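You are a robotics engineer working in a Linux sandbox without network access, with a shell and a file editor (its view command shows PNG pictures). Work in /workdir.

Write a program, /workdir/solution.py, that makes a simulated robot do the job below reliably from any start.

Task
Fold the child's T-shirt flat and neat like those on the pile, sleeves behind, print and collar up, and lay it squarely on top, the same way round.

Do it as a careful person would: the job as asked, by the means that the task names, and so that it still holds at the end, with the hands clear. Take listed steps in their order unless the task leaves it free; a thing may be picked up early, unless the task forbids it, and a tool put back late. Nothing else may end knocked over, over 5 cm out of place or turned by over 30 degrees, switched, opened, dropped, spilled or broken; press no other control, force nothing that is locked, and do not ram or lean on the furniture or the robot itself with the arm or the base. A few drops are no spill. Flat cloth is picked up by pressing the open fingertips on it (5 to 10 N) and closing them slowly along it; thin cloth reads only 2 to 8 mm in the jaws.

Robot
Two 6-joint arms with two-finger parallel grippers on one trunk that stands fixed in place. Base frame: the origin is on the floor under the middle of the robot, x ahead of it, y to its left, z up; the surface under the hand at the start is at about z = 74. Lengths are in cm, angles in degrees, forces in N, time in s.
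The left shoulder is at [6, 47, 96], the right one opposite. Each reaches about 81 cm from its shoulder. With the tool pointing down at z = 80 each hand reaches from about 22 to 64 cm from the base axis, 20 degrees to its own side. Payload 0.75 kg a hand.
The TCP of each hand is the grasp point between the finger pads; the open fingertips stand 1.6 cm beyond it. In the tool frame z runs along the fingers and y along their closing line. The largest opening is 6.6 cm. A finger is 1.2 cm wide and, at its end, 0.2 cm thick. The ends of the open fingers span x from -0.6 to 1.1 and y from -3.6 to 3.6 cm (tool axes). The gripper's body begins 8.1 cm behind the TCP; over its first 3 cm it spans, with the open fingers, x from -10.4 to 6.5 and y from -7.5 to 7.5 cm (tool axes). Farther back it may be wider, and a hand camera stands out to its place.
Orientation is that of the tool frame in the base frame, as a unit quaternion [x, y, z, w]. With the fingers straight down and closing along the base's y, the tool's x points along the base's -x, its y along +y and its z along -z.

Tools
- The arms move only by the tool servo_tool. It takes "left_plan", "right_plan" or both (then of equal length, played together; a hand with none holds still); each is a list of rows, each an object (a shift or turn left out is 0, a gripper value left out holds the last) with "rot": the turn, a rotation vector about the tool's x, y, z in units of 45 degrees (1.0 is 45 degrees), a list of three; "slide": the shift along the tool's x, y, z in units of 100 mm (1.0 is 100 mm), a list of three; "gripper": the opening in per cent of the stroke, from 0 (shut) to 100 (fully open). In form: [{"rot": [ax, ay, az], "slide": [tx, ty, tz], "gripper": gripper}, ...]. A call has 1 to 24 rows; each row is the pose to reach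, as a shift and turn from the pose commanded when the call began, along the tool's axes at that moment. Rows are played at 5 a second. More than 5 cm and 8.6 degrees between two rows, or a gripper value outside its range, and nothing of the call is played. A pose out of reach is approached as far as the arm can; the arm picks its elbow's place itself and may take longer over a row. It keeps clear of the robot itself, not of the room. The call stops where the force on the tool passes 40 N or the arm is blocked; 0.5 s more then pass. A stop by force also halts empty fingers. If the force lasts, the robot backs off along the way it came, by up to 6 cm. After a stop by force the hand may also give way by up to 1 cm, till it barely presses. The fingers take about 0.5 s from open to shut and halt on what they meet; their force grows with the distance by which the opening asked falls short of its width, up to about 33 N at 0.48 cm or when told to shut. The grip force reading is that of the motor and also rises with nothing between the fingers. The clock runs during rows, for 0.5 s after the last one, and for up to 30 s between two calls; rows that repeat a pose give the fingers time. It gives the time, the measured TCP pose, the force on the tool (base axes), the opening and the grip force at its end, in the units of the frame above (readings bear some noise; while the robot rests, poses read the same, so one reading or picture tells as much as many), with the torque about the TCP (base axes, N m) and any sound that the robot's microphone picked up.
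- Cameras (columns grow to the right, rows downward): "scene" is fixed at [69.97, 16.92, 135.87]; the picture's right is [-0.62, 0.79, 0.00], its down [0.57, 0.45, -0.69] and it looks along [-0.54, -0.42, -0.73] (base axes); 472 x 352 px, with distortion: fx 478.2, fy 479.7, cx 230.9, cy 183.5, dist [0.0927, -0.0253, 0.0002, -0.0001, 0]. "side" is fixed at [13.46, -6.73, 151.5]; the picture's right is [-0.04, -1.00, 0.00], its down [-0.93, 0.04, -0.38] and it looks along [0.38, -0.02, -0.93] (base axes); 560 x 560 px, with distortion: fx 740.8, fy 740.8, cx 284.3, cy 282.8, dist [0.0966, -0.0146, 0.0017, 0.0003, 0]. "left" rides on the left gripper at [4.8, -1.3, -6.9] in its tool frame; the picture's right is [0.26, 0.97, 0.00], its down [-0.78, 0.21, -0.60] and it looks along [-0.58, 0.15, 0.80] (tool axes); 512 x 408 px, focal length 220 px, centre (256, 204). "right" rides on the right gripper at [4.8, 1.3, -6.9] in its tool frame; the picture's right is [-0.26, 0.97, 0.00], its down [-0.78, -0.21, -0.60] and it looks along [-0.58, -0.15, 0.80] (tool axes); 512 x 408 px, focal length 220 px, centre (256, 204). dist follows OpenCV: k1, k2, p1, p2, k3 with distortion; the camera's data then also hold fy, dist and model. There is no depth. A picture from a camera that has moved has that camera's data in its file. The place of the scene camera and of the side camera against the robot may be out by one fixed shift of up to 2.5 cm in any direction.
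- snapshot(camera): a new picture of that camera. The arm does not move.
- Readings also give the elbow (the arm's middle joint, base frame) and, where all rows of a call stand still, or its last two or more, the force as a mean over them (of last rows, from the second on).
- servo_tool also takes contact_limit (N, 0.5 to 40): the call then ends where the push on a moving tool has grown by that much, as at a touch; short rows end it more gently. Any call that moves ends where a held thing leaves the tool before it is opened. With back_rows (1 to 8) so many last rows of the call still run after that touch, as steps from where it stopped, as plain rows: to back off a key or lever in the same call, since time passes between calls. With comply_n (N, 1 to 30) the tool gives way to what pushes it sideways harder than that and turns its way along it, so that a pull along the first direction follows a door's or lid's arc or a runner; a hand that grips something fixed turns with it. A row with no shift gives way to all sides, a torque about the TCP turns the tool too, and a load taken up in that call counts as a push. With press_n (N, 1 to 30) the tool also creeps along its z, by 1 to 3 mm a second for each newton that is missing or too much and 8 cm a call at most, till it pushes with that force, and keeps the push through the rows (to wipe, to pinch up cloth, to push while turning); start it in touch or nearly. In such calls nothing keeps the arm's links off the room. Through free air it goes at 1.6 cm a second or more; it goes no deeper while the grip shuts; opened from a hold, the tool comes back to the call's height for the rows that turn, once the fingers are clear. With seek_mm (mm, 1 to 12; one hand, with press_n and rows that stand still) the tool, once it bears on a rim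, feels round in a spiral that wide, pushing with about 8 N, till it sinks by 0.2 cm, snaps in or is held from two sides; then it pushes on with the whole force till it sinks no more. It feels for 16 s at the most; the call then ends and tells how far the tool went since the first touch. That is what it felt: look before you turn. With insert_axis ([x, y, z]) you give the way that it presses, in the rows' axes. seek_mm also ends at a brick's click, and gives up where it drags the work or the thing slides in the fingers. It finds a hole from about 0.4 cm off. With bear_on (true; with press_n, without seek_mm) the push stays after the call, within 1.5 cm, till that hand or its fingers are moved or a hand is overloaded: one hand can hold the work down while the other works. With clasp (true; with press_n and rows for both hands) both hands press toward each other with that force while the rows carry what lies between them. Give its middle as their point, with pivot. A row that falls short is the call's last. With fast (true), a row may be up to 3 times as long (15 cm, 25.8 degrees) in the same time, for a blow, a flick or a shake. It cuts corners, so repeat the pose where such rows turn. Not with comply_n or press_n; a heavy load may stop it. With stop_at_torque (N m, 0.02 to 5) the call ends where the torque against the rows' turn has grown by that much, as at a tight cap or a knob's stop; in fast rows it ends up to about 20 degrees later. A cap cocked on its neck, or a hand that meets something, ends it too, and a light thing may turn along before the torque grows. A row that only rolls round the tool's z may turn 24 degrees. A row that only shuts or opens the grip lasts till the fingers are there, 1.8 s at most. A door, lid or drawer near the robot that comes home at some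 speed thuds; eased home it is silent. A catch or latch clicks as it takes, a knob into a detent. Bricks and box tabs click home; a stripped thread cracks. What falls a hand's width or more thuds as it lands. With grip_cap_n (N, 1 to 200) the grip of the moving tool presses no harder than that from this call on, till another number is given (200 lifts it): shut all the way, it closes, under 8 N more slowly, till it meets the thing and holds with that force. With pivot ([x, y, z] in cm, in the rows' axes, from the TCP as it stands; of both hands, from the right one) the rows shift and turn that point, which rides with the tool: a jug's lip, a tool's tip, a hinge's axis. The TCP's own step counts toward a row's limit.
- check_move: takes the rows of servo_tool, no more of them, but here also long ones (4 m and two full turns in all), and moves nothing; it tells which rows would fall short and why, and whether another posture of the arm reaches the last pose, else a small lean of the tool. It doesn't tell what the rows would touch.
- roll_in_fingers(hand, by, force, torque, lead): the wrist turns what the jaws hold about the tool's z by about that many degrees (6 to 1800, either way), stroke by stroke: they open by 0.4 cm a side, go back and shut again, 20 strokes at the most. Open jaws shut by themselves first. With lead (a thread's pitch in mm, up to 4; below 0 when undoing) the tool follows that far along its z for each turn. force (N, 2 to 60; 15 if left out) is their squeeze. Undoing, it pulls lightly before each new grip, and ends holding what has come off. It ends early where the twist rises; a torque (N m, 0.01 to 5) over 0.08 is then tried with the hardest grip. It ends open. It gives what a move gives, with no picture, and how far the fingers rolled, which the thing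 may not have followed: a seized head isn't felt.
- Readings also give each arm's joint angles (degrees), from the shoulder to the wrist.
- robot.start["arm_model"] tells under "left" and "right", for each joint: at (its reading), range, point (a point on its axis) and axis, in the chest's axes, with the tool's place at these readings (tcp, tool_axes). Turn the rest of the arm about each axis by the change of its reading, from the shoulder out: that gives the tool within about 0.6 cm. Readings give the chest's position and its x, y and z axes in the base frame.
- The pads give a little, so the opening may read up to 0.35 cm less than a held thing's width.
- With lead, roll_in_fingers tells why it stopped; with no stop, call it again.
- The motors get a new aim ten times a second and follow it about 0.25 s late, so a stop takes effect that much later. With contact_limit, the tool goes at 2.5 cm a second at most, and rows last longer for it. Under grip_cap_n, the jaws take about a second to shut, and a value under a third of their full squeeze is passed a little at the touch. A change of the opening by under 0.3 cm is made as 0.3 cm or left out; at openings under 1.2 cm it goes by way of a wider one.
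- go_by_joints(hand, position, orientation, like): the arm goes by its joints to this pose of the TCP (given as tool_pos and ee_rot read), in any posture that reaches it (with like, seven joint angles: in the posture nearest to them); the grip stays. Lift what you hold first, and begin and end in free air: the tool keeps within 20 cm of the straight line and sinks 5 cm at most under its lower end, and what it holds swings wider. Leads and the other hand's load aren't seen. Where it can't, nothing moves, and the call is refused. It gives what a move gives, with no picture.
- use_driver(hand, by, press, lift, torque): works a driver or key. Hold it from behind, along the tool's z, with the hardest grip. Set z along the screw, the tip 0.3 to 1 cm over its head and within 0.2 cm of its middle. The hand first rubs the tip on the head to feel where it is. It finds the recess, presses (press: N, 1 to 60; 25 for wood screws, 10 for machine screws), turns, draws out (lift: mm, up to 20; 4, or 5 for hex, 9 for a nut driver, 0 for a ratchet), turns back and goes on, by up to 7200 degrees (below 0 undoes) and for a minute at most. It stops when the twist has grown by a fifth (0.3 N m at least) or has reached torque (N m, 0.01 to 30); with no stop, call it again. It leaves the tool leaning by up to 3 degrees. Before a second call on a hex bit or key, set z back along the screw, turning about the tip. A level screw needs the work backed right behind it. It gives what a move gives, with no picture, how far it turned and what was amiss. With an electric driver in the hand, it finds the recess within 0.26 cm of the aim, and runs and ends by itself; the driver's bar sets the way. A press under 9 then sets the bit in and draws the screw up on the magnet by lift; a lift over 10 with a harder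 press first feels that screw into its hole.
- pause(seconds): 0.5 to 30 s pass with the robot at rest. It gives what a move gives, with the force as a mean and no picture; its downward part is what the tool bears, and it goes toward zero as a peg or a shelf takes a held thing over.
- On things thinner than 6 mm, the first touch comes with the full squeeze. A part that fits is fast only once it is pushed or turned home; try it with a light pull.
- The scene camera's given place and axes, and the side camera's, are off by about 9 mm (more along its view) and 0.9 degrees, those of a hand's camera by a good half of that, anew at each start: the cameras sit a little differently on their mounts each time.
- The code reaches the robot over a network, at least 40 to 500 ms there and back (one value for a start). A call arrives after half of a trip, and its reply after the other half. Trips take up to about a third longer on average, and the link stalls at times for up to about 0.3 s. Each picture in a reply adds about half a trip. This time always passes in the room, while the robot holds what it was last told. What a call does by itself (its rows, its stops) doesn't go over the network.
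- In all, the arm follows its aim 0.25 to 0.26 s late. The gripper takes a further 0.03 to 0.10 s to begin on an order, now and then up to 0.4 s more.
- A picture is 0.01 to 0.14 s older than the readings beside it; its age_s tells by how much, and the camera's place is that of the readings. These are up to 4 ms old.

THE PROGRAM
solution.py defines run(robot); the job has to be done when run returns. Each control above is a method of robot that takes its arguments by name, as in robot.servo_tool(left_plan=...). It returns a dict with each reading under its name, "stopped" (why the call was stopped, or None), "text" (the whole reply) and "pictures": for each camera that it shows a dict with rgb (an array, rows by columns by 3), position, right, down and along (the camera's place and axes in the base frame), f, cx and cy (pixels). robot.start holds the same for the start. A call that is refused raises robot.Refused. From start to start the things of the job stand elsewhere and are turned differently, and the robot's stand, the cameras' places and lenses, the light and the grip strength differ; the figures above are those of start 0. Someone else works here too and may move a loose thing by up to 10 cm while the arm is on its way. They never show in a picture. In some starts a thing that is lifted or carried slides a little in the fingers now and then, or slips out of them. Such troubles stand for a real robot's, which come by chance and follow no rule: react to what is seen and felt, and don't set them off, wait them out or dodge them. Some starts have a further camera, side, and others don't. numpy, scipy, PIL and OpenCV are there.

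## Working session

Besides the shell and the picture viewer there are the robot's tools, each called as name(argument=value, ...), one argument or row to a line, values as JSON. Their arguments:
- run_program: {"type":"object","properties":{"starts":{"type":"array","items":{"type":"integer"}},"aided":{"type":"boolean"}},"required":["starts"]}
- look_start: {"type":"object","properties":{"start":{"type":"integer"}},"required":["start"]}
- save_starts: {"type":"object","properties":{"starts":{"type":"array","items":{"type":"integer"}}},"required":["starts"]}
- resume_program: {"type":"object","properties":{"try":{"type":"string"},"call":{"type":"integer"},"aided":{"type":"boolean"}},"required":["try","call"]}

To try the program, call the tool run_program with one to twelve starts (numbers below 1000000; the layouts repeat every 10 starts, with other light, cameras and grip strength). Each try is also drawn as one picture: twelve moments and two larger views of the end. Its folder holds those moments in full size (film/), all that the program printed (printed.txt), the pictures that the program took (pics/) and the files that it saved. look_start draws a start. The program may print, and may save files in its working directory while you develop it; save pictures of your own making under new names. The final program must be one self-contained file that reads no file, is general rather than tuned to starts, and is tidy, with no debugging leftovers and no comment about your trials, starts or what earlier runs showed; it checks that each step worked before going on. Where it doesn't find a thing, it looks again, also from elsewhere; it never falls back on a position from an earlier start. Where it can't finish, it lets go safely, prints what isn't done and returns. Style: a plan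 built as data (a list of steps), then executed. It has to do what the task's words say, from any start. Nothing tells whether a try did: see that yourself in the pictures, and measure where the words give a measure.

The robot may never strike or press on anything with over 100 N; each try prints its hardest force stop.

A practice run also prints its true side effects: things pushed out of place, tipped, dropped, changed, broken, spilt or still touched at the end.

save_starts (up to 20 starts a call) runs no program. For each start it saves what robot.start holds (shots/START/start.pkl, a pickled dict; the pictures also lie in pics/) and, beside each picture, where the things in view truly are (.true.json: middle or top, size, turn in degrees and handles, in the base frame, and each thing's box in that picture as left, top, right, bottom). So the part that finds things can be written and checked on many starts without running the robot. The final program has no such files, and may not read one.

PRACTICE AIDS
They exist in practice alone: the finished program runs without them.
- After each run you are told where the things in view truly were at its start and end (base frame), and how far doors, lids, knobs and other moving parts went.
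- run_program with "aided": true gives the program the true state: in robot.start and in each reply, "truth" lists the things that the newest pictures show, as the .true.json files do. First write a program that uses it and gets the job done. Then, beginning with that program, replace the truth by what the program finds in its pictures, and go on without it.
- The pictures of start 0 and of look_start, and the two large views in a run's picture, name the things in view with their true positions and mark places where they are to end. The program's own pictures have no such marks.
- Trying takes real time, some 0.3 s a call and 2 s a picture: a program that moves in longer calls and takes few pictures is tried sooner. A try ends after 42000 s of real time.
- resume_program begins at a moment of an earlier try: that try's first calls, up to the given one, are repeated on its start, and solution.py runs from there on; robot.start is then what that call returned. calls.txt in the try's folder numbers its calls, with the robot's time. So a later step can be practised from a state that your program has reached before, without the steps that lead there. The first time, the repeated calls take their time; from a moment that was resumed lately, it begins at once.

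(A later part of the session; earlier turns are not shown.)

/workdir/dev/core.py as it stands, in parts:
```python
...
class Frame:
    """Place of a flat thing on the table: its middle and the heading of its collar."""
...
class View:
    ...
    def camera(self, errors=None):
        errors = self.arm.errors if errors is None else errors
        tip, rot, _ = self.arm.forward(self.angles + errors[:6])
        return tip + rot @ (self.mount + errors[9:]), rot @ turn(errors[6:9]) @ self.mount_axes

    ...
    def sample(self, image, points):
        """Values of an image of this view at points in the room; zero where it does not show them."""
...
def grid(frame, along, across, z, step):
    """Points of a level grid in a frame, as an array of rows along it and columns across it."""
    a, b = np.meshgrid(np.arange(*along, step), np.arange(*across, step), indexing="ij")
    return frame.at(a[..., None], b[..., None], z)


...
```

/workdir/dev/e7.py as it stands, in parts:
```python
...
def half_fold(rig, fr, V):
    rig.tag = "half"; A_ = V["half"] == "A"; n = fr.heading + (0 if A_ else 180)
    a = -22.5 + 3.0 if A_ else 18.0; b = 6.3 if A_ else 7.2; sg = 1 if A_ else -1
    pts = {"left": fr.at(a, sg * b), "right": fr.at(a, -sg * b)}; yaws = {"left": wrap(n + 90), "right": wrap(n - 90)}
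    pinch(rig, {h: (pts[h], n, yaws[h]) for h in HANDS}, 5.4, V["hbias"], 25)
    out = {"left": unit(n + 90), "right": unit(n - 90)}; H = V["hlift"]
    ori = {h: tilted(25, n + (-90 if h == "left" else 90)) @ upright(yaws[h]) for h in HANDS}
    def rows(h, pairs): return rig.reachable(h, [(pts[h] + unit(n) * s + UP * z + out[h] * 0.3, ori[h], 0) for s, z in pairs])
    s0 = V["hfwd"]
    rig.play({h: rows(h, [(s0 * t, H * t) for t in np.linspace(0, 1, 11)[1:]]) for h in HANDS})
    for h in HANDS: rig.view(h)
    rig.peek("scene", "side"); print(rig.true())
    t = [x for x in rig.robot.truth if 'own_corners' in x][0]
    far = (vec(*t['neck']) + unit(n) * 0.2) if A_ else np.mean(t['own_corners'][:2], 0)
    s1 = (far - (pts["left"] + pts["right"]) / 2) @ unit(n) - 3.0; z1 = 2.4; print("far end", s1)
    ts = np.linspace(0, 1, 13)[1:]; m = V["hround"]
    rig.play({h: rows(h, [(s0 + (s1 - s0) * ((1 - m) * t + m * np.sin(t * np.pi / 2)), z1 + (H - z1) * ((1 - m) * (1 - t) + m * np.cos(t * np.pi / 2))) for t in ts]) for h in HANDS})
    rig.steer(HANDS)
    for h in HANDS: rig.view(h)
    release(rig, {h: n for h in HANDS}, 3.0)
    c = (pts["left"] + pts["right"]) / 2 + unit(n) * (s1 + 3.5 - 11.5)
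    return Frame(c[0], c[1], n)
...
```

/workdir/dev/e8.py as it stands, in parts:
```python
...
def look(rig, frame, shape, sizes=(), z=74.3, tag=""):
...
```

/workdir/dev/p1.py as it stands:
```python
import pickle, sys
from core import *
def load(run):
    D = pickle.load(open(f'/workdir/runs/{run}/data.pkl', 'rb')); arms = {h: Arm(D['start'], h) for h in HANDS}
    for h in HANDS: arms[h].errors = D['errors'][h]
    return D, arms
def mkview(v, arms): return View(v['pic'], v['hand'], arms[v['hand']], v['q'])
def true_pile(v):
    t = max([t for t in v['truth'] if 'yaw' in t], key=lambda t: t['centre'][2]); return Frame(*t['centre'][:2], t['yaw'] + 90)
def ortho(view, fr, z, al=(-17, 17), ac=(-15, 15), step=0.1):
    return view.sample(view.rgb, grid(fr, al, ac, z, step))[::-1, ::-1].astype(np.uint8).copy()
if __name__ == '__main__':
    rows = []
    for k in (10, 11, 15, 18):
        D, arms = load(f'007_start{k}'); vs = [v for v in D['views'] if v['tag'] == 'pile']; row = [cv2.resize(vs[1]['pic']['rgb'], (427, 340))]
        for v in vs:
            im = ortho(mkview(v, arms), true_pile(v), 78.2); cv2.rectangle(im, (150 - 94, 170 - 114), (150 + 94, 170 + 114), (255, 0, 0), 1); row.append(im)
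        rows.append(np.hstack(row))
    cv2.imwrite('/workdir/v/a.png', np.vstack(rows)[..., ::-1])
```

run_program(
  starts=[1,2,3,4,8,11,5,6,9,13,0,7],
  aided=true,
)

```text
start 1: the program ran to its end; ended at 118 s after 78 calls; force stops 0; side effects: class tee is still touched; picture: runs/008_start1/film.png
truly, at the start (base frame, cm): teal class t-shirt middle [42.3, 14.7, 74.2], its own corners (two of the hem, then the upper outer ends) [[19.4, -2.3, 74.2], [18.9, 31.0, 74.2], [53.3, 40.1, 74.2], [54.2, -10.3, 74.3]], the middle of its top edge [62.6, 15.0, 74.2], 100% lying open; folded class t-shirt middle [45.2, -32.6, 77.1], turned -118.0 degrees; folded class t-shirt middle [46.1, -32.3, 75.0], turned -121.0 degrees
truly, at the end (base frame, cm): teal class t-shirt middle [52.0, 6.2, 74.9], its own corners (two of the hem, then the upper outer ends) [[60.8, 3.2, 77.9], [59.2, 16.6, 77.4], [53.7, 27.2, 74.1], [54.4, 10.4, 74.5]], the middle of its top edge [63.8, 3.2, 74.2], 41% lying open

start 2: the program ran to its end; ended at 120 s after 74 calls; force stops 0; side effects: class tee is still touched; picture: runs/008_start2/film.png
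truly, at the start (base frame, cm): teal class t-shirt middle [48.4, 10.5, 74.2], its own corners (two of the hem, then the upper outer ends) [[26.3, -7.4, 74.2], [24.3, 25.8, 74.2], [58.4, 36.4, 74.3], [61.3, -14.0, 74.3]], the middle of its top edge [68.7, 11.7, 74.2], 100% lying open; folded class t-shirt middle [43.3, -32.3, 77.1], turned -106.0 degrees; folded class t-shirt middle [44.3, -32.2, 75.0], turned -109.0 degrees
truly, at the end (base frame, cm): teal class t-shirt middle [46.1, 1.8, 79.4], its own corners (two of the hem, then the upper outer ends) [[32.0, -0.5, 94.9], [32.8, 1.8, 94.8], [54.5, -3.6, 75.4], [54.0, 10.3, 76.1]], the middle of its top edge [64.0, 4.1, 74.2], 37% lying open; folded class t-shirt middle [43.3, -32.3, 77.1], turned -106.0 degrees; folded class t-shirt middle [44.3, -32.2, 75.0], turned -109.0 degrees

start 3: the program ran to its end; ended at 156 s after 86 calls; force stops 0; side effects: class tee is still touched; picture: runs/008_start3/film.png
truly, at the start (base frame, cm): teal class t-shirt middle [45.1, 9.2, 74.2], its own corners (two of the hem, then the upper outer ends) [[24.0, -10.0, 74.2], [20.2, 23.1, 74.2], [53.7, 35.5, 74.3], [59.3, -14.6, 74.3]], the middle of its top edge [65.3, 11.4, 74.2], 100% lying open; folded class t-shirt middle [41.5, -40.5, 77.1], turned -104.0 degrees; folded class t-shirt middle [42.5, -40.6, 75.0], turned -107.0 degrees
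truly, at the end (base frame, cm): teal class t-shirt middle [46.5, 2.1, 79.5], its own corners (two of the hem, then the upper outer ends) [[34.0, 0.8, 96.2], [33.1, 13.1, 89.1], [55.3, -2.3, 75.2], [55.4, 7.8, 75.5]], the middle of its top edge [64.3, 1.7, 74.2], 39% lying open; folded class t-shirt middle [41.5, -40.5, 77.1], turned -104.0 degrees; folded class t-shirt middle [42.5, -40.6, 75.0], turned -107.0 degrees

start 4: the program ran to its end; ended at 113 s after 74 calls; force stops 0; side effects: class tee is still touched; picture: runs/008_start4/film.png
truly, at the start (base frame, cm): teal class t-shirt middle [47.2, 14.1, 74.2], its own corners (two of the hem, then the upper outer ends) [[27.6, -6.6, 74.2], [21.3, 26.1, 74.2], [53.7, 41.1, 74.3], [63.2, -8.5, 74.3]], the middle of its top edge [67.1, 18.0, 74.2], 100% lying open; folded class t-shirt middle [48.2, -34.6, 77.1], turned -62.0 degrees; folded class t-shirt middle [48.8, -34.2, 75.0], turned -65.0 degrees
truly, at the end (base frame, cm): teal class t-shirt middle [45.0, 2.0, 79.4], its own corners (two of the hem, then the upper outer ends) [[32.0, 0.8, 95.0], [32.6, 4.5, 95.3], [54.5, -4.1, 75.2], [52.5, 10.8, 75.7]], the middle of its top edge [63.0, 3.1, 74.2], 38% lying open; folded class t-shirt middle [48.2, -34.6, 77.1], turned -62.0 degrees; folded class t-shirt middle [48.8, -34.2, 75.0], turned -65.0 degrees

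start 8: the program ran to its end; ended at 108 s after 74 calls; force stops 1, the hardest at 40 N; side effects: class tee is still touched; picture: runs/008_start8/film.png
truly, at the start (base frame, cm): teal class t-shirt middle [48.7, 9.4, 74.2], its own corners (two of the hem, then the upper outer ends) [[22.2, -1.1, 74.2], [30.2, 31.2, 74.2], [65.9, 31.2, 74.3], [53.8, -17.8, 74.3]], the middle of its top edge [68.4, 4.6, 74.2], 100% lying open; folded class t-shirt middle [42.3, -28.5, 77.1], turned -91.0 degrees; folded class t-shirt middle [43.3, -28.3, 75.0], turned -94.0 degrees
truly, at the end (base frame, cm): teal class t-shirt middle [47.2, 2.9, 79.0], its own corners (two of the hem, then the upper outer ends) [[33.1, 0.2, 93.7], [32.4, 3.5, 93.4], [56.5, -3.6, 75.5], [55.9, 10.9, 75.9]], the middle of its top edge [65.5, 3.2, 74.2], 39% lying open; folded class t-shirt middle [42.3, -28.5, 77.1], turned -91.0 degrees; folded class t-shirt middle [43.3, -28.3, 75.0], turned -94.0 degrees

start 11: the program ran to its end; ended at 164 s after 104 calls; force stops 0; side effects: class pile was pushed out of place; picture: runs/008_start11/film.png
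truly, at the start (base frame, cm): teal class t-shirt middle [42.3, 14.7, 74.2], its own corners (two of the hem, then the upper outer ends) [[19.4, -2.3, 74.2], [18.9, 31.0, 74.2], [53.3, 40.1, 74.2], [54.2, -10.3, 74.3]], the middle of its top edge [62.6, 15.0, 74.2], 100% lying open; folded class t-shirt middle [45.2, -32.6, 77.1], turned -118.0 degrees; folded class t-shirt middle [46.1, -32.3, 75.0], turned -121.0 degrees
truly, at the end (base frame, cm): teal class t-shirt middle [44.2, 11.4, 75.2], its own corners (two of the hem, then the upper outer ends) [[34.5, 15.2, 75.4], [37.1, 5.8, 75.1], [38.3, 16.0, 74.6], [42.6, 3.7, 75.0]], the middle of its top edge [32.7, 6.7, 74.2], 27% lying open; folded class t-shirt middle [47.5, -11.4, 77.1], turned -91.0 degrees; folded class t-shirt middle [49.0, -11.5, 75.0], turned -91.0 degrees

start 5: the program ran to its end; ended at 178 s after 130 calls; force stops 0; side effects: class pile was pushed out of place; class tee is still touched; picture: runs/008_start5/film.png
truly, at the start (base frame, cm): teal class t-shirt middle [43.8, -12.1, 74.2], its own corners (two of the hem, then the upper outer ends) [[22.1, -30.6, 74.2], [19.4, 2.5, 74.2], [53.2, 13.9, 74.3], [57.3, -36.4, 74.3]], the middle of its top edge [64.0, -10.5, 74.2], 100% lying open
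truly, at the end (base frame, cm): teal class t-shirt middle [42.2, 10.0, 74.7], its own corners (two of the hem, then the upper outer ends) [[63.1, 5.7, 75.5], [63.3, 3.8, 75.8], [32.6, 18.0, 74.3], [30.4, 5.3, 76.5]], the middle of its top edge [24.0, 13.5, 74.2], 46% lying open; folded class t-shirt middle [48.2, -11.6, 77.1], turned -96.0 degrees; folded class t-shirt middle [49.6, -12.4, 75.0], turned -95.0 degrees

start 6: the program ran to its end; ended at 244 s after 155 calls; force stops 0; side effects: none; picture: runs/008_start6/film.png
truly, at the start (base frame, cm): teal class t-shirt middle [46.0, -8.2, 74.2], its own corners (two of the hem, then the upper outer ends) [[23.5, -25.7, 74.2], [22.3, 7.6, 74.2], [56.6, 17.5, 74.3], [58.4, -33.0, 74.3]], the middle of its top edge [66.3, -7.4, 74.2], 100% lying open; folded class t-shirt middle [38.8, -52.4, 77.1], turned -70.0 degrees; folded class t-shirt middle [39.6, -51.4, 75.0], turned -73.0 degrees
truly, at the end (base frame, cm): teal class t-shirt middle [40.2, -49.7, 79.5], its own corners (two of the hem, then the upper outer ends) [[51.8, -40.5, 79.0], [52.6, -48.8, 79.4], [40.1, -43.5, 80.8], [34.9, -45.5, 79.0]], the middle of its top edge [48.0, -46.9, 79.9], 27% lying open; folded class t-shirt middle [41.6, -51.0, 77.1], turned -72.0 degrees; folded class t-shirt middle [42.6, -50.2, 75.0], turned -74.0 degrees

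start 9: the program ran to its end; ended at 243 s after 155 calls; force stops 1, the hardest at 55 N; side effects: none; picture: runs/008_start9/film.png
truly, at the start (base frame, cm): teal class t-shirt middle [43.3, 3.6, 74.2], its own corners (two of the hem, then the upper outer ends) [[20.5, -13.4, 74.2], [19.9, 19.9, 74.2], [54.4, 29.0, 74.3], [55.2, -21.4, 74.3]], the middle of its top edge [63.6, 4.0, 74.2], 100% lying open; folded class t-shirt middle [39.6, -35.3, 77.1], turned -72.0 degrees; folded class t-shirt middle [40.5, -34.2, 75.0], turned -75.0 degrees
truly, at the end (base frame, cm): teal class t-shirt middle [39.3, -33.3, 79.3], its own corners (two of the hem, then the upper outer ends) [[48.6, -28.3, 79.2], [52.3, -42.9, 77.3], [44.3, -39.0, 78.7], [41.1, -25.4, 79.4]], the middle of its top edge [49.0, -29.3, 79.5], 30% lying open; folded class t-shirt middle [40.1, -33.8, 77.1], turned -72.0 degrees; folded class t-shirt middle [40.7, -33.0, 75.0], turned -74.0 degrees

start 13: the program ran to its end; ended at 246 s after 168 calls; force stops 0; side effects: none; picture: runs/008_start13/film.png
truly, at the start (base frame, cm): teal class t-shirt middle [45.1, 9.2, 74.2], its own corners (two of the hem, then the upper outer ends) [[24.0, -10.0, 74.2], [20.2, 23.1, 74.2], [53.7, 35.5, 74.3], [59.3, -14.6, 74.3]], the middle of its top edge [65.3, 11.4, 74.2], 100% lying open; folded class t-shirt middle [41.5, -40.5, 77.1], turned -104.0 degrees; folded class t-shirt middle [42.5, -40.6, 75.0], turned -107.0 degrees
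truly, at the end (base frame, cm): teal class t-shirt middle [44.6, -36.9, 78.8], its own corners (two of the hem, then the upper outer ends) [[56.9, -37.2, 76.5], [57.3, -29.8, 74.1], [53.0, -44.9, 74.1], [45.1, -39.5, 80.0]], the middle of its top edge [31.1, -45.9, 78.3], 37% lying open; folded class t-shirt middle [40.6, -40.2, 77.1], turned -111.0 degrees; folded class t-shirt middle [41.9, -40.3, 75.0], turned -109.0 degrees

start 0: the program ran to its end; ended at 174 s after 119 calls; force stops 0; side effects: none; picture: runs/008_start0/film.png
truly, at the start (base frame, cm): teal class t-shirt middle [42.6, -0.9, 74.2], its own corners (two of the hem, then the upper outer ends) [[20.0, -18.2, 74.2], [19.0, 15.1, 74.2], [53.3, 24.7, 74.3], [54.8, -25.8, 74.3]], the middle of its top edge [62.9, -0.3, 74.2], 100% lying open; folded class t-shirt middle [41.8, -45.9, 77.1], turned -74.0 degrees; folded class t-shirt middle [42.8, -44.7, 75.0], turned -77.0 degrees
truly, at the end (base frame, cm): teal class t-shirt middle [38.3, -44.5, 79.2], its own corners (two of the hem, then the upper outer ends) [[46.2, -36.2, 80.0], [48.5, -41.4, 79.2], [36.9, -38.9, 80.1], [35.0, -36.6, 78.3]], the middle of its top edge [48.3, -42.2, 79.4], 27% lying open; folded class t-shirt middle [41.8, -46.0, 77.1], turned -74.0 degrees; folded class t-shirt middle [42.8, -44.7, 75.0], turned -77.0 degrees

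start 7: the program ran to its end; ended at 180 s after 137 calls; force stops 0; side effects: none; picture: runs/008_start7/film.png
truly, at the start (base frame, cm): teal class t-shirt middle [42.8, -4.4, 74.2], its own corners (two of the hem, then the upper outer ends) [[20.8, -22.5, 74.2], [18.6, 10.7, 74.2], [52.6, 21.6, 74.3], [55.9, -28.8, 74.3]], the middle of its top edge [63.0, -3.0, 74.2], 100% lying open; folded class t-shirt middle [43.7, -50.4, 77.1], turned -65.0 degrees; folded class t-shirt middle [44.4, -49.8, 75.0], turned -68.0 degrees
truly, at the end (base frame, cm): teal class t-shirt middle [54.4, -16.4, 75.2], its own corners (two of the hem, then the upper outer ends) [[67.5, -7.7, 75.8], [74.1, -22.3, 74.2], [43.4, -26.3, 74.9], [55.2, -22.4, 74.5]], the middle of its top edge [60.0, -11.4, 77.1], 41% lying open; folded class t-shirt middle [43.5, -50.8, 77.1], turned -66.0 degrees; folded class t-shirt middle [44.3, -49.9, 75.0], turned -68.0 degrees
```

```bash
cd /workdir; for k in 1 2 3 4 8 11; do echo == $k; grep -vE "^\[[0-9]+\]|^\{|^coarse|^CAL|^pile" runs/008_start$k/log.txt | sed 's/np.float64//g; s/TRUE corners.*neck/neck/' | cut -c1-200; grep STOP runs/008_start$k/log.txt | cut -c1-330; done
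```

```text
== 1
LOOK turned (48.7, 11.0) heading 72.9 [] n 176 share 0.82 out [-0.86  0.24] neck [55.4, 30.7, 74.2] top 74.9 open 1.0
PINCH fold1 0 {'left': (0.2, 'tilt', 5.1), 'right': (0.13, 'tilt', 4.5)}
LOOK near (48.1, 10.9) heading 72.9 [ 9.09 15.08] n 176 share 0.82 out [-0.88  0.29] neck [54.6, 30.6, 74.2] top 75.3 open 1.0
LOOK dragged (32.3, 12.9) heading 90.1 [12.93 15.15] n 158 share 1.0 out [-0.38  0.44] neck [32.4, 33.7, 74.2] top 74.8 open 0.97
PINCH fold-1 0 {'left': (0.22, 'tilt', 2.3), 'right': (0.22, 'tilt', 3.4)}
LOOK far (33.4, 12.5) heading 87.9 [12.77 15.14  8.02  7.  ] n 181 share 0.91 out [-0.83  0.27] neck [33.5, 32.9, 74.2] top 76.3 open 0.67
LOOK strip (50.0, 2.7) heading 5.0 [14.16 17.65  7.43  7.  ] n 212 share 0.9 out [-0.84  4.92] neck [70.8, 5.1, 74.2] top 75.9 open 0.72
PINCH half 0 {'left': (0.2, 'tilt', 9.5), 'right': (0.27, 'tilt', 9.2)}
WATCH {'left': 0.18, 'right': 0.27} neck [64.0, 3.2, 74.2] top 95.6 open 0.6
FAR (42.6, 1.3) heading 3.9 [62.38  7.99 74.  ] 55 0.47 predicted drag 12.5 got 7.513155081999008
GIVE UP the right arm cannot reach [62.  1. 77.]
[27] fold1 t=44.6 real=62 STOP=stopped in row 4 (right hand): the held thing left the tool; the commanded pose is now the measured one | l p=[33.1 26.7 81.1] e=[-22.1 6.6 5.6] re=[-0.5 -3.7 27.2] F=[0.6, -0.6, 0.4] w=0.2 g=33.3 | r p=[29.8 -5.5 76.4] e=[-9.4 1.8 0.9] re=[-2.4 -3.3 0.2] F=[-2.3, -4.0, -0.6] w=0.0 g=25.4
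== 2
LOOK turned (48.8, 11.1) heading 73.3 [] n 174 share 0.99 out [-0.59  0.18] neck [54.7, 31.4, 74.2] top 74.7 open 1.0
PINCH fold1 0 {'left': (0.25, 'tilt', 2.9), 'right': (0.2, 'tilt', 3.0)}
LOOK near (47.6, 11.0) heading 74.8 [8.01 7.29] n 230 share 0.98 out [-0.43  0.13] neck [53.1, 31.3, 74.2] top 75.9 open 0.77
LOOK dragged (32.4, 13.0) heading 90.7 [8.28 7.28] n 200 share 1.0 out [-0.25  0.47] neck [32.0, 34.0, 74.2] top 75.9 open 0.77
PINCH fold-1 0 {'left': (0.35, 'tilt', 0.7), 'right': (0.3, 'tilt', 1.2)}
LOOK far (32.4, 13.0) heading 85.0 [6.93 7.31 9.88 8.18] n 220 share 0.93 out [-0.86  0.18] neck [33.9, 33.4, 74.2] top 76.7 open 0.48
LOOK strip (49.9, 3.0) heading 5.9 [7.86 7.03 9.14 8.33] n 206 share 0.98 out [-0.62  0.23] neck [70.6, 4.9, 74.2] top 76.7 open 0.48
PINCH half 0 {'left': (0.55, 'tilt', 9.5), 'right': (0.65, 'tilt', 9.4)}
WATCH {'left': 0.33, 'right': 0.3} neck [64.0, 4.1, 74.2] top 95.7 open 0.37
FAR (50.6, 2.8) heading 6.5 [70.75  4.48 74.  ] 53 1.0 predicted drag 12.5 got -0.6558874281874109
GIVE UP the right arm cannot reach [69. -3. 76.]
== 3
LOOK turned (48.4, 11.0) heading 73.2 [] n 164 share 0.77 out [-0.99  0.53] neck [54.9, 31.0, 74.2] top 74.7 open 1.0
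PINCH fold1 0 {'left': (0.18, 'tilt', 5.9), 'right': (0.0, 'tilt', 5.7)}
PINCH fold1 1 {'right': (0.0, 'tilt', 7.8)}
PINCH fold1 2 {'right': (0.0, 'tilt', 10.4)}
LOOK near (48.0, 10.9) heading 73.6 [9.19 8.99] n 199 share 0.81 out [-1.55  0.44] neck [54.2, 30.8, 74.2] top 77.6 open 0.83
LOOK dragged (32.1, 13.2) heading 90.3 [9.23 8.89] n 162 share 0.83 out [-1.15  1.87] neck [32.4, 33.9, 74.2] top 77.5 open 0.83
PINCH fold-1 0 {'left': (0.48, 'tilt', 3.7), 'right': (0.23, 'tilt', 4.0)}
LOOK far (32.3, 12.6) heading 87.6 [9.66 9.25 7.9  8.77] n 184 share 0.85 out [-1.84  0.32] neck [33.4, 33.4, 74.2] top 76.6 open 0.55
LOOK strip (51.2, 3.8) heading -3.6 [ 7.19 10.19 11.04  7.  ] n 201 share 0.84 out [-1.62  3.43] neck [71.9, 3.5, 74.2] top 76.6 open 0.55
PINCH half 0 {'left': (0.2, 'tilt', 6.3), 'right': (0.31, 'tilt', 6.5)}
WATCH {'left': 0.2, 'right': 0.31} neck [64.3, 1.7, 74.2] top 96.4 open 0.39
FAR (66.9, 2.6) heading -2.2 [87.1  3.4 74. ] 51 1.0 predicted drag 12.5 got -15.67158640866651
GIVE UP the left arm cannot reach [76. 10. 85.]
== 4
LOOK turned (48.9, 11.1) heading 72.6 [] n 167 share 0.77 out [-0.8   0.45] neck [55.2, 31.4, 74.2] top 74.7 open 1.0
PINCH fold1 0 {'left': (0.22, 'tilt', 5.2), 'right': (0.19, 'tilt', 4.6)}
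LOOK near (48.0, 11.0) heading 73.3 [8.11 8.23] n 224 share 0.88 out [-0.71  0.22] neck [54.1, 31.2, 74.2] top 76.1 open 0.78
LOOK dragged (32.5, 13.4) heading 91.2 [8.85 8.15] n 174 share 1.0 out [-0.3   0.38] neck [32.0, 34.2, 74.2] top 75.9 open 0.79
PINCH fold-1 0 {'left': (0.29, 'tilt', 2.9), 'right': (0.34, 'tilt', 3.0)}
LOOK far (33.5, 13.3) heading 88.0 [8.75 8.88 8.37 7.  ] n 193 share 0.94 out [-0.87  0.16] neck [33.6, 33.7, 74.2] top 76.2 open 0.49
LOOK strip (50.2, 2.7) heading 3.8 [8.78 8.61 7.93 7.  ] n 199 share 0.95 out [-0.64  0.18] neck [71.1, 4.6, 74.2] top 76.2 open 0.48
PINCH half 0 {'left': (0.26, 'tilt', 9.9), 'right': (0.27, 'tilt', 8.8)}
WATCH {'left': 0.22, 'right': 0.27} neck [63.0, 3.1, 74.2] top 95.7 open 0.38
FAR (60.5, 2.7) heading 5.5 [80.49  5.47 74.  ] 49 1.0 predicted drag 12.5 got -10.263033654972311
GIVE UP the left arm cannot reach [75. 12. 81.]
== 8
LOOK turned (49.1, 10.8) heading 72.0 [] n 174 share 0.8 out [-0.82  0.13] neck [55.5, 30.7, 74.2] top 74.8 open 1.0
PINCH fold1 0 {'left': (0.21, 'tilt', 5.2), 'right': (0.21, 'tilt', 4.7)}
LOOK near (48.2, 10.8) heading 72.0 [7.32 8.3 ] n 227 share 0.96 out [-0.61  0.11] neck [54.6, 30.5, 74.2] top 75.8 open 0.78
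LOOK dragged (32.5, 12.8) heading 90.6 [8.06 8.29] n 196 share 1.0 out [-0.3   0.42] neck [32.0, 33.5, 74.2] top 75.8 open 0.78
PINCH fold-1 0 {'left': (0.36, 'tilt', 2.2), 'right': (0.27, 'tilt', 3.1)}
LOOK far (33.0, 12.1) heading 86.2 [8.75 8.29 8.01 7.9 ] n 224 share 0.9 out [-1.42  0.41] neck [34.0, 32.9, 74.2] top 76.4 open 0.48
LOOK strip (50.9, 3.0) heading 1.5 [7.88 9.3  8.58 7.  ] n 206 share 0.94 out [-0.89  0.24] neck [71.4, 4.0, 74.2] top 76.3 open 0.48
PINCH half 0 {'left': (4.56, 'tilt', 12.8), 'right': (3.4, 'tilt', 11.7)}
WATCH {'left': 0.23, 'right': 0.25} neck [65.5, 3.2, 74.2] top 94.8 open 0.39
FAR (69.0, 3.8) heading 0.7 [89.21  5.24 74.  ] 53 1.0 predicted drag 12.5 got -18.114531226471513
GIVE UP the left arm cannot reach [82. 12. 84.]
[68] half t=104.4 real=48 STOP=stopped in row 5 (left hand): the force on the tool passed its limit at 40 N (the readings are from after the stop); the commanded pose is now the measured one press | l p=[28.9 9.2 74.7] e=[-2.4 0.6 0.2] re=[ 0.2 -0.9 -0.1] F=[1.1, 0.1, -0.5] w=4.56 g=0.0 | r p=[28.9 -4.9 74.7] e=[-2.7 -0.6 0.2] r
== 11
LOOK turned (48.7, 10.9) heading 72.6 [] n 172 share 0.78 out [-0.99  0.18] neck [55.5, 30.7, 74.2] top 74.9 open 1.0
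PINCH fold1 0 {'left': (0.22, 'tilt', 5.3), 'right': (0.15, 'tilt', 4.5)}
LOOK near (47.7, 10.9) heading 73.1 [7.83 8.2 ] n 221 share 0.93 out [-0.67  0.16] neck [54.4, 30.7, 74.2] top 76.0 open 0.78
LOOK dragged (32.5, 13.1) heading 90.6 [8.36 8.43] n 184 share 1.0 out [-0.35  0.33] neck [32.8, 34.0, 74.2] top 76.0 open 0.79
PINCH fold-1 0 {'left': (0.22, 'tilt', 2.8), 'right': (0.22, 'tilt', 3.2)}
LOOK far (30.9, 13.3) heading 86.2 [ 6.33  7.   10.48 10.38] n 211 share 0.92 out [-1.33  0.18] neck [34.1, 33.2, 74.2] top 76.2 open 0.5
LOOK strip (50.2, 2.3) heading 4.0 [7.17 7.   9.6  9.84] n 215 share 0.94 out [-1.19  0.29] neck [71.2, 2.2, 74.2] top 76.1 open 0.5
PINCH half 0 {'left': (0.33, 'tilt', 9.6), 'right': (0.52, 'tilt', 9.0)}
WATCH {'left': 0.3, 'right': 0.26} neck [64.5, 1.5, 74.2] top 96.1 open 0.38
FAR (39.1, 1.3) heading 3.9 [59.36  1.28 74.  ] 54 1.0 predicted drag 12.5 got 11.169001363012361
LOOK packet (52.9, 0.8) heading 2.1 [23.34 17.12] n 140 share 0.98 out [-0.55  0.29] neck [64.0, 1.3, 74.2] top 78.0 open 0.27
PILE (45.2, -32.0) heading -28.4 154 0.88 [([45.2, -32.6, 77.1], -28.0), ([46.1, -32.3, 75.0], -31.0)]
PUSH right (45.2, -32.0) heading -28.4 -> (39.5, -10.5) heading -0.0 along 5.0 v [-10.89  19.7 ]
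PILE (47.5, -10.8) heading -0.9 168 0.82 [([47.5, -11.4, 77.1], -1.0), ([49.0, -11.5, 75.0], -1.0)]
LOOK beside (42.4, 10.6) heading -158.9 [24.46 17.24] n 140 share 1.0 out [-0.31  0.24] neck [32.7, 6.7, 74.2] top 77.7 open 0.27
GIVE UP the left arm cannot reach [30. 14. 81.]
```

```bash
cd /workdir; for k in 5 6 9 13 0 7; do echo == $k; grep -vE "^\[[0-9]+\]|^\{|^coarse|^CAL|^pile|LOOK turned|LOOK dragged" runs/008_start$k/log.txt | sed 's/np.float64//g; s/TRUE corners.*neck/neck/; s/, .tilt., [0-9.]*)//g' | cut -c1-170; grep STOP runs/008_start$k/log.txt | cut -c1-200; done
cat > dev/look.py <<'E'
"""usage: look.py out.png cols 'tag regex' runs...  -> rectified composite of each look"""
import sys, re
from p1 import *
def groups(D):
    out = []
    for v in D['views']:
        if out and out[-1][-1]['tag'] == v['tag'] and out[-1][-1]['n'] == v['n'] - 1: out[-1].append(v)
        else: out.append([v])
    return out
def composite(g, arms, fr, z, al, ac, step):
    P = grid(fr, al, ac, z, step); acc = np.zeros(P.shape); best = np.full(P.shape[:2], 1e9)
    for v in g:
        V = mkview(v, arms); im = V.sample(V.rgb, P); ok = im.max(2) > 0; dark = cv2.GaussianBlur(((im.max(2) - im.min(2) < 22) & (im.max(2) < 110)).astype(np.float32), (0, 0), 2) > 0.4
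        cost = np.linalg.norm(P[..., :2] - V.camera()[0][:2], axis=2) + 200 * dark + 1e9 * ~ok; m = cost < best; acc[m] = im[m]; best[m] = cost[m]
    return acc[::-1, ::-1].astype(np.uint8).copy()
if __name__ == '__main__':
    out, cols, pat = sys.argv[1], int(sys.argv[2]), sys.argv[3]; ims = []; R = float(__import__('os').environ.get('R', 27)); N = int(__import__('os').environ.get('N', 320))
    for run in sys.argv[4:]:
        D, arms = load(run)
        for g in groups(D):
            if re.search(pat, g[0]['tag']):
                t = [t for t in g[-1]['truth'] if 'own_corners' in t]
                if not t: continue
                c = t[0]['centre']; im = composite(g, arms, Frame(c[0], c[1], 0), c[2], (-R, R), (-R, R), 2 * R / N)[:N, :N].copy()
                cv2.putText(im, f"{run[4:]} {g[0]['tag']} {g[0]['n']}", (3, 14), 0, 0.45, (255, 0, 0), 1); ims.append(im)
    ims += [np.zeros_like(ims[0])] * (-len(ims) % cols)
    cv2.imwrite(out, np.vstack([np.hstack(ims[i:i + cols]) for i in range(0, len(ims), cols)])[..., ::-1])
E
cd dev; N=260 python3 look.py ../v/a.png 6 'look (near|far|strip)' 008_start{1,2,3,4,8,11,5,6,9,13,0,7}
```

```text
== 5
PINCH fold1 0 {'left': (0.22, 'right': (0.0}
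PINCH fold1 1 {'right': (0.14}
LOOK near (47.1, 10.4) heading 74.3 [8.18 8.22] n 224 share 0.98 out [-0.59  0.09] neck [53.5, 30.6, 74.2] top 76.0 open 0.78
PINCH fold-1 0 {'left': (0.41, 'right': (0.4}
LOOK far (33.8, 13.3) heading 87.1 [ 8.88 10.19  7.09  7.  ] n 203 share 0.92 out [-1.25  0.29] neck [33.4, 33.7, 74.2] top 78.1 open 0.49
LOOK strip (48.9, 0.2) heading 177.6 [9.98 9.3  7.63 7.  ] n 202 share 0.78 out [-1.57  0.48] neck [28.3, -0.1, 74.2] top 77.5 open 0.48
PINCH half 0 {'left': (0.0, 'right': (0.0}
PINCH half 1 {'left': (0.0, 'right': (0.0}
PINCH half 2 {'left': (0.0, 'right': (0.0}
WATCH {'left': 0.0, 'right': 0.0} neck [28.2, 0.2, 74.2] top 77.2 open 0.47
FAR (36.6, 1.2) heading 176.4 [58.15 -1.32 74.  ] 53 1.0 predicted drag 12.5 got 12.406112172483393
LOOK packet (47.7, -0.8) heading -3.8 [34.04 16.84] n 205 share 0.49 out [-0.28  6.11] neck [28.2, 0.2, 74.2] top 77.2 open 0.47
PILE (51.0, -55.7) heading -16.1 178 0.88 [([51.1, -56.3, 77.1], -16.0)]
PUSH right (51.0, -55.7) heading -16.1 -> (39.5, -10.5) heading 0.0 along 4.430617579292164 v [-17.79  43.28]
PILE (40.5, -10.5) heading -7.1 177 0.28 [([48.2, -11.6, 77.1], -6.0)]
LOOK beside (40.2, 10.5) heading -9.2 [35.85 16.86] n 207 share 0.64 out [-1.11  6.93] neck [22.5, 12.6, 74.2] top 77.0 open 0.48
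PINCH transfer 0 {'left': (0.41, 'right': (0.0}
GIVE UP the right arm cannot reach [27.  5. 78.]
== 6
PINCH fold1 0 {'left': (0.46, 'right': (0.32}
LOOK near (47.8, 10.5) heading 73.2 [7.76 7.51] n 222 share 0.87 out [-0.69  0.62] neck [53.8, 30.3, 74.2] top 75.9 open 0.77
PINCH fold-1 0 {'left': (0.29, 'right': (0.38}
LOOK far (31.1, 13.6) heading 84.9 [ 6.2   7.   10.01  8.97] n 210 share 0.9 out [-1.48  0.31] neck [33.5, 33.2, 74.2] top 76.6 open 0.47
LOOK strip (49.1, 1.8) heading 180.2 [8.74 7.73 6.87 8.4 ] n 203 share 0.89 out [-1.53  0.45] neck [27.8, 1.4, 74.2] top 76.6 open 0.46
PINCH half 0 {'left': (0.2, 'right': (0.29}
WATCH {'left': 0.17, 'right': 0.26} neck [31.2, 1.4, 94.5] top 95.8 open 0.34
FAR (37.3, 1.5) heading 180.4 [59.02  0.68 74.  ] 50 1.0 predicted drag 12.5 got 11.79885156106728
LOOK packet (50.7, 0.9) heading 0.2 [20.24 15.94] n 229 share 0.75 out [-0.3   2.84] neck [58.6, 0.5, 76.2] top 78.1 open 0.24
PILE (39.0, -51.9) heading 19.8 134 0.9 [([38.8, -52.4, 77.1], 20.0), ([39.6, -51.4, 75.0], 17.0)]
PUSH right (39.0, -51.9) heading 19.8 -> (39.5, -10.5) heading -0.0 along -2.466152366754223 v [ 7.66 40.87]
PILE (36.5, -10.8) heading 3.6 148 0.91 [([36.3, -11.4, 77.1], 3.0), ([37.4, -11.4, 75.0], 2.0)]
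LOOK beside (41.4, 11.8) heading -4.3 [20.08 16.03] n 224 share 0.67 out [-0.41  3.21] neck [49.3, 10.9, 76.1] top 78.0 open 0.24
PINCH transfer 0 {'left': (0.87, 'right': (0.64}
WATCH {'left': 0.61, 'right': 0.35} neck [43.0, 12.7, 82.0] top 100.6 open 0.09
WATCH {'left': 0.55, 'right': 0.35} neck [51.5, -9.7, 82.6] top 101.2 open 0.12
WATCH {'left': 0.52, 'right': 0.35} neck [45.4, -10.2, 79.9] top 90.4 open 0.2
WATCH {'left': 0.58, 'right': 0.35} neck [44.2, -10.1, 80.3] top 82.2 open 0.25
LAID (36.5, -10.8) heading 3.6 neck [43.5, -9.1, 80.0] top 82.3 open 0.28
PUSH left (36.5, -10.8) heading 3.6 -> (37.0, -19.5) heading 7.1 along -0.25048196038564113 v [-0.28 -8.75]
PILE (37.0, -17.6) heading 6.4 149 0.49 [([36.7, -18.7, 77.1], 5.0), ([37.8, -18.2, 75.0], 4.0)]
PUSH right (37.0, -17.6) heading 6.4 -> (39.0, -51.9) heading 19.8 along 1.0749996060506424 v [ -5.84 -33.91]
PILE (41.9, -49.9) heading 20.2 151 0.5 [([41.6, -51.0, 77.1], 18.0), ([42.6, -50.2, 75.0], 16.0)]
HOME (39.0, -51.9) heading 19.8 (41.9, -49.9) heading 20.2 neck [48.0, -46.9, 79.9] top 82.3 open 0.27
== 9
PINCH fold1 0 {'left': (2.77, 'right': (2.22}
LOOK near (46.9, 10.9) heading 74.0 [ 7.69 10.7 ] n 155 share 0.81 out [-1.01  0.41] neck [53.0, 31.0, 74.2] top 79.1 open 0.86
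PINCH fold-1 0 {'left': (0.31, 'right': (0.31}
LOOK far (32.1, 13.1) heading 85.7 [10.02 11.14  8.24  6.99] n 164 share 0.85 out [-1.04  0.22] neck [33.5, 33.1, 74.2] top 77.3 open 0.56
LOOK strip (48.5, 0.6) heading 175.9 [13.63  9.92  8.34  6.94] n 202 share 0.76 out [-2.21  0.34] neck [28.0, 0.6, 74.2] top 77.3 open 0.54
PINCH half 0 {'left': (0.31, 'right': (0.55}
WATCH {'left': 0.31, 'right': 0.51} neck [31.5, 0.6, 94.8] top 96.1 open 0.4
FAR (37.3, 0.1) heading 179.6 [58.97 -2.75 74.  ] 52 0.71 predicted drag 12.5 got 11.120369078487016
LOOK packet (51.4, -2.6) heading -5.8 [21.99 20.09] n 238 share 0.63 out [-1.29  2.9 ] neck [58.3, -3.3, 78.2] top 79.9 open 0.29
PILE (38.9, -34.9) heading 17.5 134 0.9 [([39.6, -35.3, 77.1], 18.0), ([40.5, -34.2, 75.0], 15.0)]
PUSH right (38.9, -34.9) heading 17.5 -> (39.5, -10.5) heading -0.0 along -2.7413787544296886 v [ 4.36 24.15]
PILE (36.4, -10.7) heading 1.7 149 0.81 [([37.0, -11.1, 77.1], 2.0), ([37.9, -11.0, 75.0], 2.0)]
LOOK beside (42.3, 11.1) heading -9.3 [21.78 20.22] n 233 share 0.59 out [-1.32  2.89] neck [50.7, 10.5, 77.0] top 77.6 open 0.29
PINCH transfer 0 {'left': (0.66, 'right': (0.74}
WATCH {'left': 0.62, 'right': 0.74} neck [45.0, 13.4, 81.5] top 102.1 open 0.1
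WATCH {'left': 0.62, 'right': 0.74} neck [48.9, -8.2, 82.1] top 102.4 open 0.1
WATCH {'left': 0.59, 'right': 0.74} neck [48.6, -7.9, 78.5] top 90.9 open 0.22
WATCH {'left': 0.59, 'right': 0.74} neck [47.3, -8.2, 79.2] top 81.9 open 0.29
LAID (36.4, -10.7) heading 1.7 neck [46.7, -9.1, 79.4] top 81.4 open 0.3
PUSH left (36.4, -10.7) heading 1.7 -> (37.3, -19.5) heading 7.5 along -1.102754932062064 v [ 0.17 -8.8 ]
PILE (36.9, -16.5) heading 3.4 118 0.64 [([37.7, -19.0, 77.1], 6.0), ([38.6, -18.3, 75.0], 4.0)]
PUSH right (36.9, -16.5) heading 3.4 -> (38.9, -34.9) heading 17.5 along -0.33885404117074325 v [ -1.43 -18.5 ]
PILE (38.6, -31.2) heading 15.4 132 0.62 [([40.1, -33.8, 77.1], 18.0), ([40.7, -33.0, 75.0], 16.0)]
HOME (38.9, -34.9) heading 17.5 (38.6, -31.2) heading 15.4 neck [49.0, -29.3, 79.5] top 81.4 open 0.3
[24] fold1 t=43.6 real=61 STOP=stopped in row 6 (left hand): the force on the tool passed its limit at 55 N (the readings are from after the stop); the commanded pose is now the measured one press | l
[27] fold1 t=47.4 real=101 STOP=stopped in row 10 (right hand): the held thing left the tool; the commanded pose is now the measured one | l p=[44.4 22.8 85.1] e=[-10.8 2.9 9.6] re=[ 0.1 -1.2 11.4] F=
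== 13
PINCH fold1 0 {'left': (0.2, 'right': (0.21}
LOOK near (47.6, 10.7) heading 73.1 [7.69 8.24] n 218 share 0.94 out [-0.63  0.46] neck [54.2, 30.4, 74.2] top 76.4 open 0.77
PINCH fold-1 0 {'left': (0.32, 'right': (0.38}
LOOK far (31.1, 13.5) heading 84.8 [ 6.56  7.25 10.28  8.83] n 204 share 0.92 out [-0.96  0.22] neck [34.2, 33.2, 74.2] top 76.9 open 0.47
LOOK strip (48.7, 1.6) heading 179.6 [8.03 8.02 8.09 8.1 ] n 201 share 0.95 out [-0.76  0.51] neck [28.0, 1.3, 74.2] top 77.0 open 0.48
PINCH half 0 {'left': (0.0, 'right': (0.15}
PINCH half 1 {'left': (0.0}
PINCH half 2 {'left': (0.0}
WATCH {'left': 0.0, 'right': 0.13} neck [25.9, -5.2, 84.2] top 92.2 open 0.37
FAR (33.5, -4.1) heading 189.4 [54.88 -0.48 74.  ] 49 1.0 predicted drag 12.5 got 15.218349601461036
LOOK packet (51.2, -1.6) heading 11.9 [28.33 16.48] n 146 share 0.79 out [-0.81  1.12] neck [45.4, -10.6, 77.3] top 79.6 open 0.32
PILE (41.5, -40.1) heading -14.6 150 0.96 [([41.5, -40.5, 77.1], -14.0), ([42.5, -40.6, 75.0], -17.0)]
PUSH right (41.5, -40.1) heading -14.6 -> (39.5, -10.5) heading -0.0 along 2.5730643182494912 v [-5.72 29.14]
PILE (43.3, -11.2) heading -0.1 157 0.89 [([43.5, -11.8, 77.1], 0.0), ([44.9, -11.8, 75.0], 0.0)]
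LOOK beside (41.7, 10.7) heading 7.0 [29.75 16.31] n 160 share 0.89 out [-1.05  0.55] neck [35.8, 2.2, 77.3] top 79.4 open 0.31
PINCH transfer 0 {'left': (0.26, 'right': (0.26}
WATCH {'left': 0.26, 'right': 0.26} neck [40.5, 2.5, 99.6] top 106.9 open 0.14
WATCH {'left': 0.24, 'right': 0.26} neck [58.3, -19.2, 101.1] top 107.8 open 0.14
WATCH {'left': 0.24, 'right': 0.26} neck [44.8, -19.8, 85.8] top 91.9 open 0.26
WATCH {'left': 0.24, 'right': 0.26} neck [36.1, -19.7, 79.6] top 83.2 open 0.36
LAID (43.3, -11.2) heading -0.1 neck [36.6, -20.4, 78.3] top 83.2 open 0.37
PUSH left (43.3, -11.2) heading -0.1 -> (42.7, -19.5) heading -4.3 along 0.9281784664647492 v [-0.19 -8.36]
PILE (41.5, -18.7) heading -8.2 109 0.48 [([42.9, -18.9, 77.1], -4.0), ([44.4, -18.8, 75.0], -2.0)]
PUSH right (41.5, -18.7) heading -8.2 -> (41.5, -40.1) heading -14.6 along -1.4791651930811838 v [  4.23 -20.97]
PILE (39.3, -39.6) heading -24.8 109 0.47 [([40.6, -40.2, 77.1], -21.0), ([41.9, -40.3, 75.0], -19.0)]
HOME (41.5, -40.1) heading -14.6 (39.3, -39.6) heading -24.8 neck [31.1, -45.9, 78.3] top 83.2 open 0.37
== 0
PINCH fold1 0 {'left': (0.36, 'right': (0.22}
LOOK near (48.1, 10.6) heading 73.3 [6.44 6.99] n 221 share 0.84 out [-0.85  0.48] neck [53.6, 30.3, 74.2] top 76.1 open 0.74
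PINCH fold-1 0 {'left': (0.21, 'right': (0.21}
LOOK far (31.2, 14.0) heading 84.8 [ 5.49  7.1  11.2   9.04] n 215 share 0.76 out [-2.01  0.67] neck [32.8, 33.4, 74.2] top 76.7 open 0.47
LOOK strip (49.4, 0.4) heading 176.7 [6.76 6.99 9.78 8.51] n 206 share 0.72 out [-1.39  1.77] neck [28.1, 1.2, 74.2] top 76.7 open 0.47
PINCH half 0 {'left': (0.27, 'right': (0.48}
WATCH {'left': 0.24, 'right': 0.17} neck [31.6, 1.4, 95.0] top 96.3 open 0.35
FAR (38.9, 1.8) heading 168.6 [60.5  -1.03 74.  ] 51 0.69 predicted drag 12.5 got 10.491756252426681
LOOK packet (54.0, 0.2) heading -5.5 [21.89 17.15] n 232 share 0.62 out [-1.24  1.52] neck [60.1, -2.0, 77.4] top 78.8 open 0.24
PILE (42.4, -45.4) heading 16.2 133 0.87 [([41.8, -45.9, 77.1], 16.0), ([42.8, -44.7, 75.0], 13.0)]
PACKET (61.9, -16.4) heading 17.6 22.24576297531578 17.91411555779347
PINCH tow 0 {'right': (0.29}
WATCH {'left': 6.59, 'right': 0.29} neck [68.2, -17.5, 75.2] top 81.2 open 0.25
WATCH {'left': 6.59, 'right': 0.29} neck [58.0, -30.0, 75.1] top 82.2 open 0.24
LAID (42.4, -45.4) heading 16.2 neck [48.3, -42.2, 79.4] top 81.8 open 0.27
== 7
PINCH fold1 0 {'left': (0.23, 'right': (0.14}
LOOK near (47.8, 10.7) heading 73.6 [ 9.01 14.76] n 170 share 0.82 out [-0.77  0.24] neck [53.9, 30.8, 74.2] top 77.6 open 0.99
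PINCH fold-1 0 {'left': (0.23, 'right': (0.4}
LOOK far (32.7, 12.2) heading 85.9 [12.83 14.81  8.08  7.72] n 176 share 0.85 out [-1.27  0.35] neck [34.2, 33.2, 74.2] top 77.6 open 0.67
LOOK strip (47.8, 0.6) heading 176.8 [15.   17.21  8.67  7.33] n 207 share 0.74 out [-1.52  0.35] neck [27.2, 1.0, 74.2] top 77.6 open 0.67
PINCH half 0 {'left': (0.2, 'right': (0.0}
PINCH half 1 {'right': (5.38}
WATCH {'left': 0.2, 'right': 0.0} neck [30.6, 1.6, 91.9] top 94.2 open 0.54
FAR (38.8, 6.8) heading 162.2 [58.51 -2.85 74.  ] 49 1.0 predicted drag 12.5 got 9.293792424110102
LOOK packet (51.3, -1.0) heading -11.5 [28.35 23.25] n 168 share 0.57 out [-4.1   1.11] neck [56.5, 3.2, 77.1] top 80.4 open 0.41
PILE (43.4, -49.8) heading 24.8 128 0.93 [([43.7, -50.4, 77.1], 25.0), ([44.4, -49.8, 75.0], 22.0)]
PACKET (57.8, -16.5) heading 24.3 27.442276521964796 22.89920178358083
PINCH tow 0 {'right': (0.0}
PINCH tow 1 {'right': (0.0}
PINCH tow 2 {'right': (0.0}
WATCH {'left': 6.61, 'right': 0.0} neck [60.0, -11.4, 77.1] top 79.8 open 0.41
WATCH {'left': 6.61, 'right': 0.0} neck [60.0, -11.4, 77.1] top 79.8 open 0.41
LAID (43.4, -49.8) heading 24.8 neck [60.0, -11.4, 77.1] top 79.8 open 0.41
[27] fold1 t=38.8 real=67 STOP=stopped in row 6 (right hand): the held thing left the tool; the commanded pose is now the measured one | l p=[35.6 25.3 83.8] e=[-19.4 5.3 8.3] re=[-1.1 -3.2 23.5] F=[-
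```

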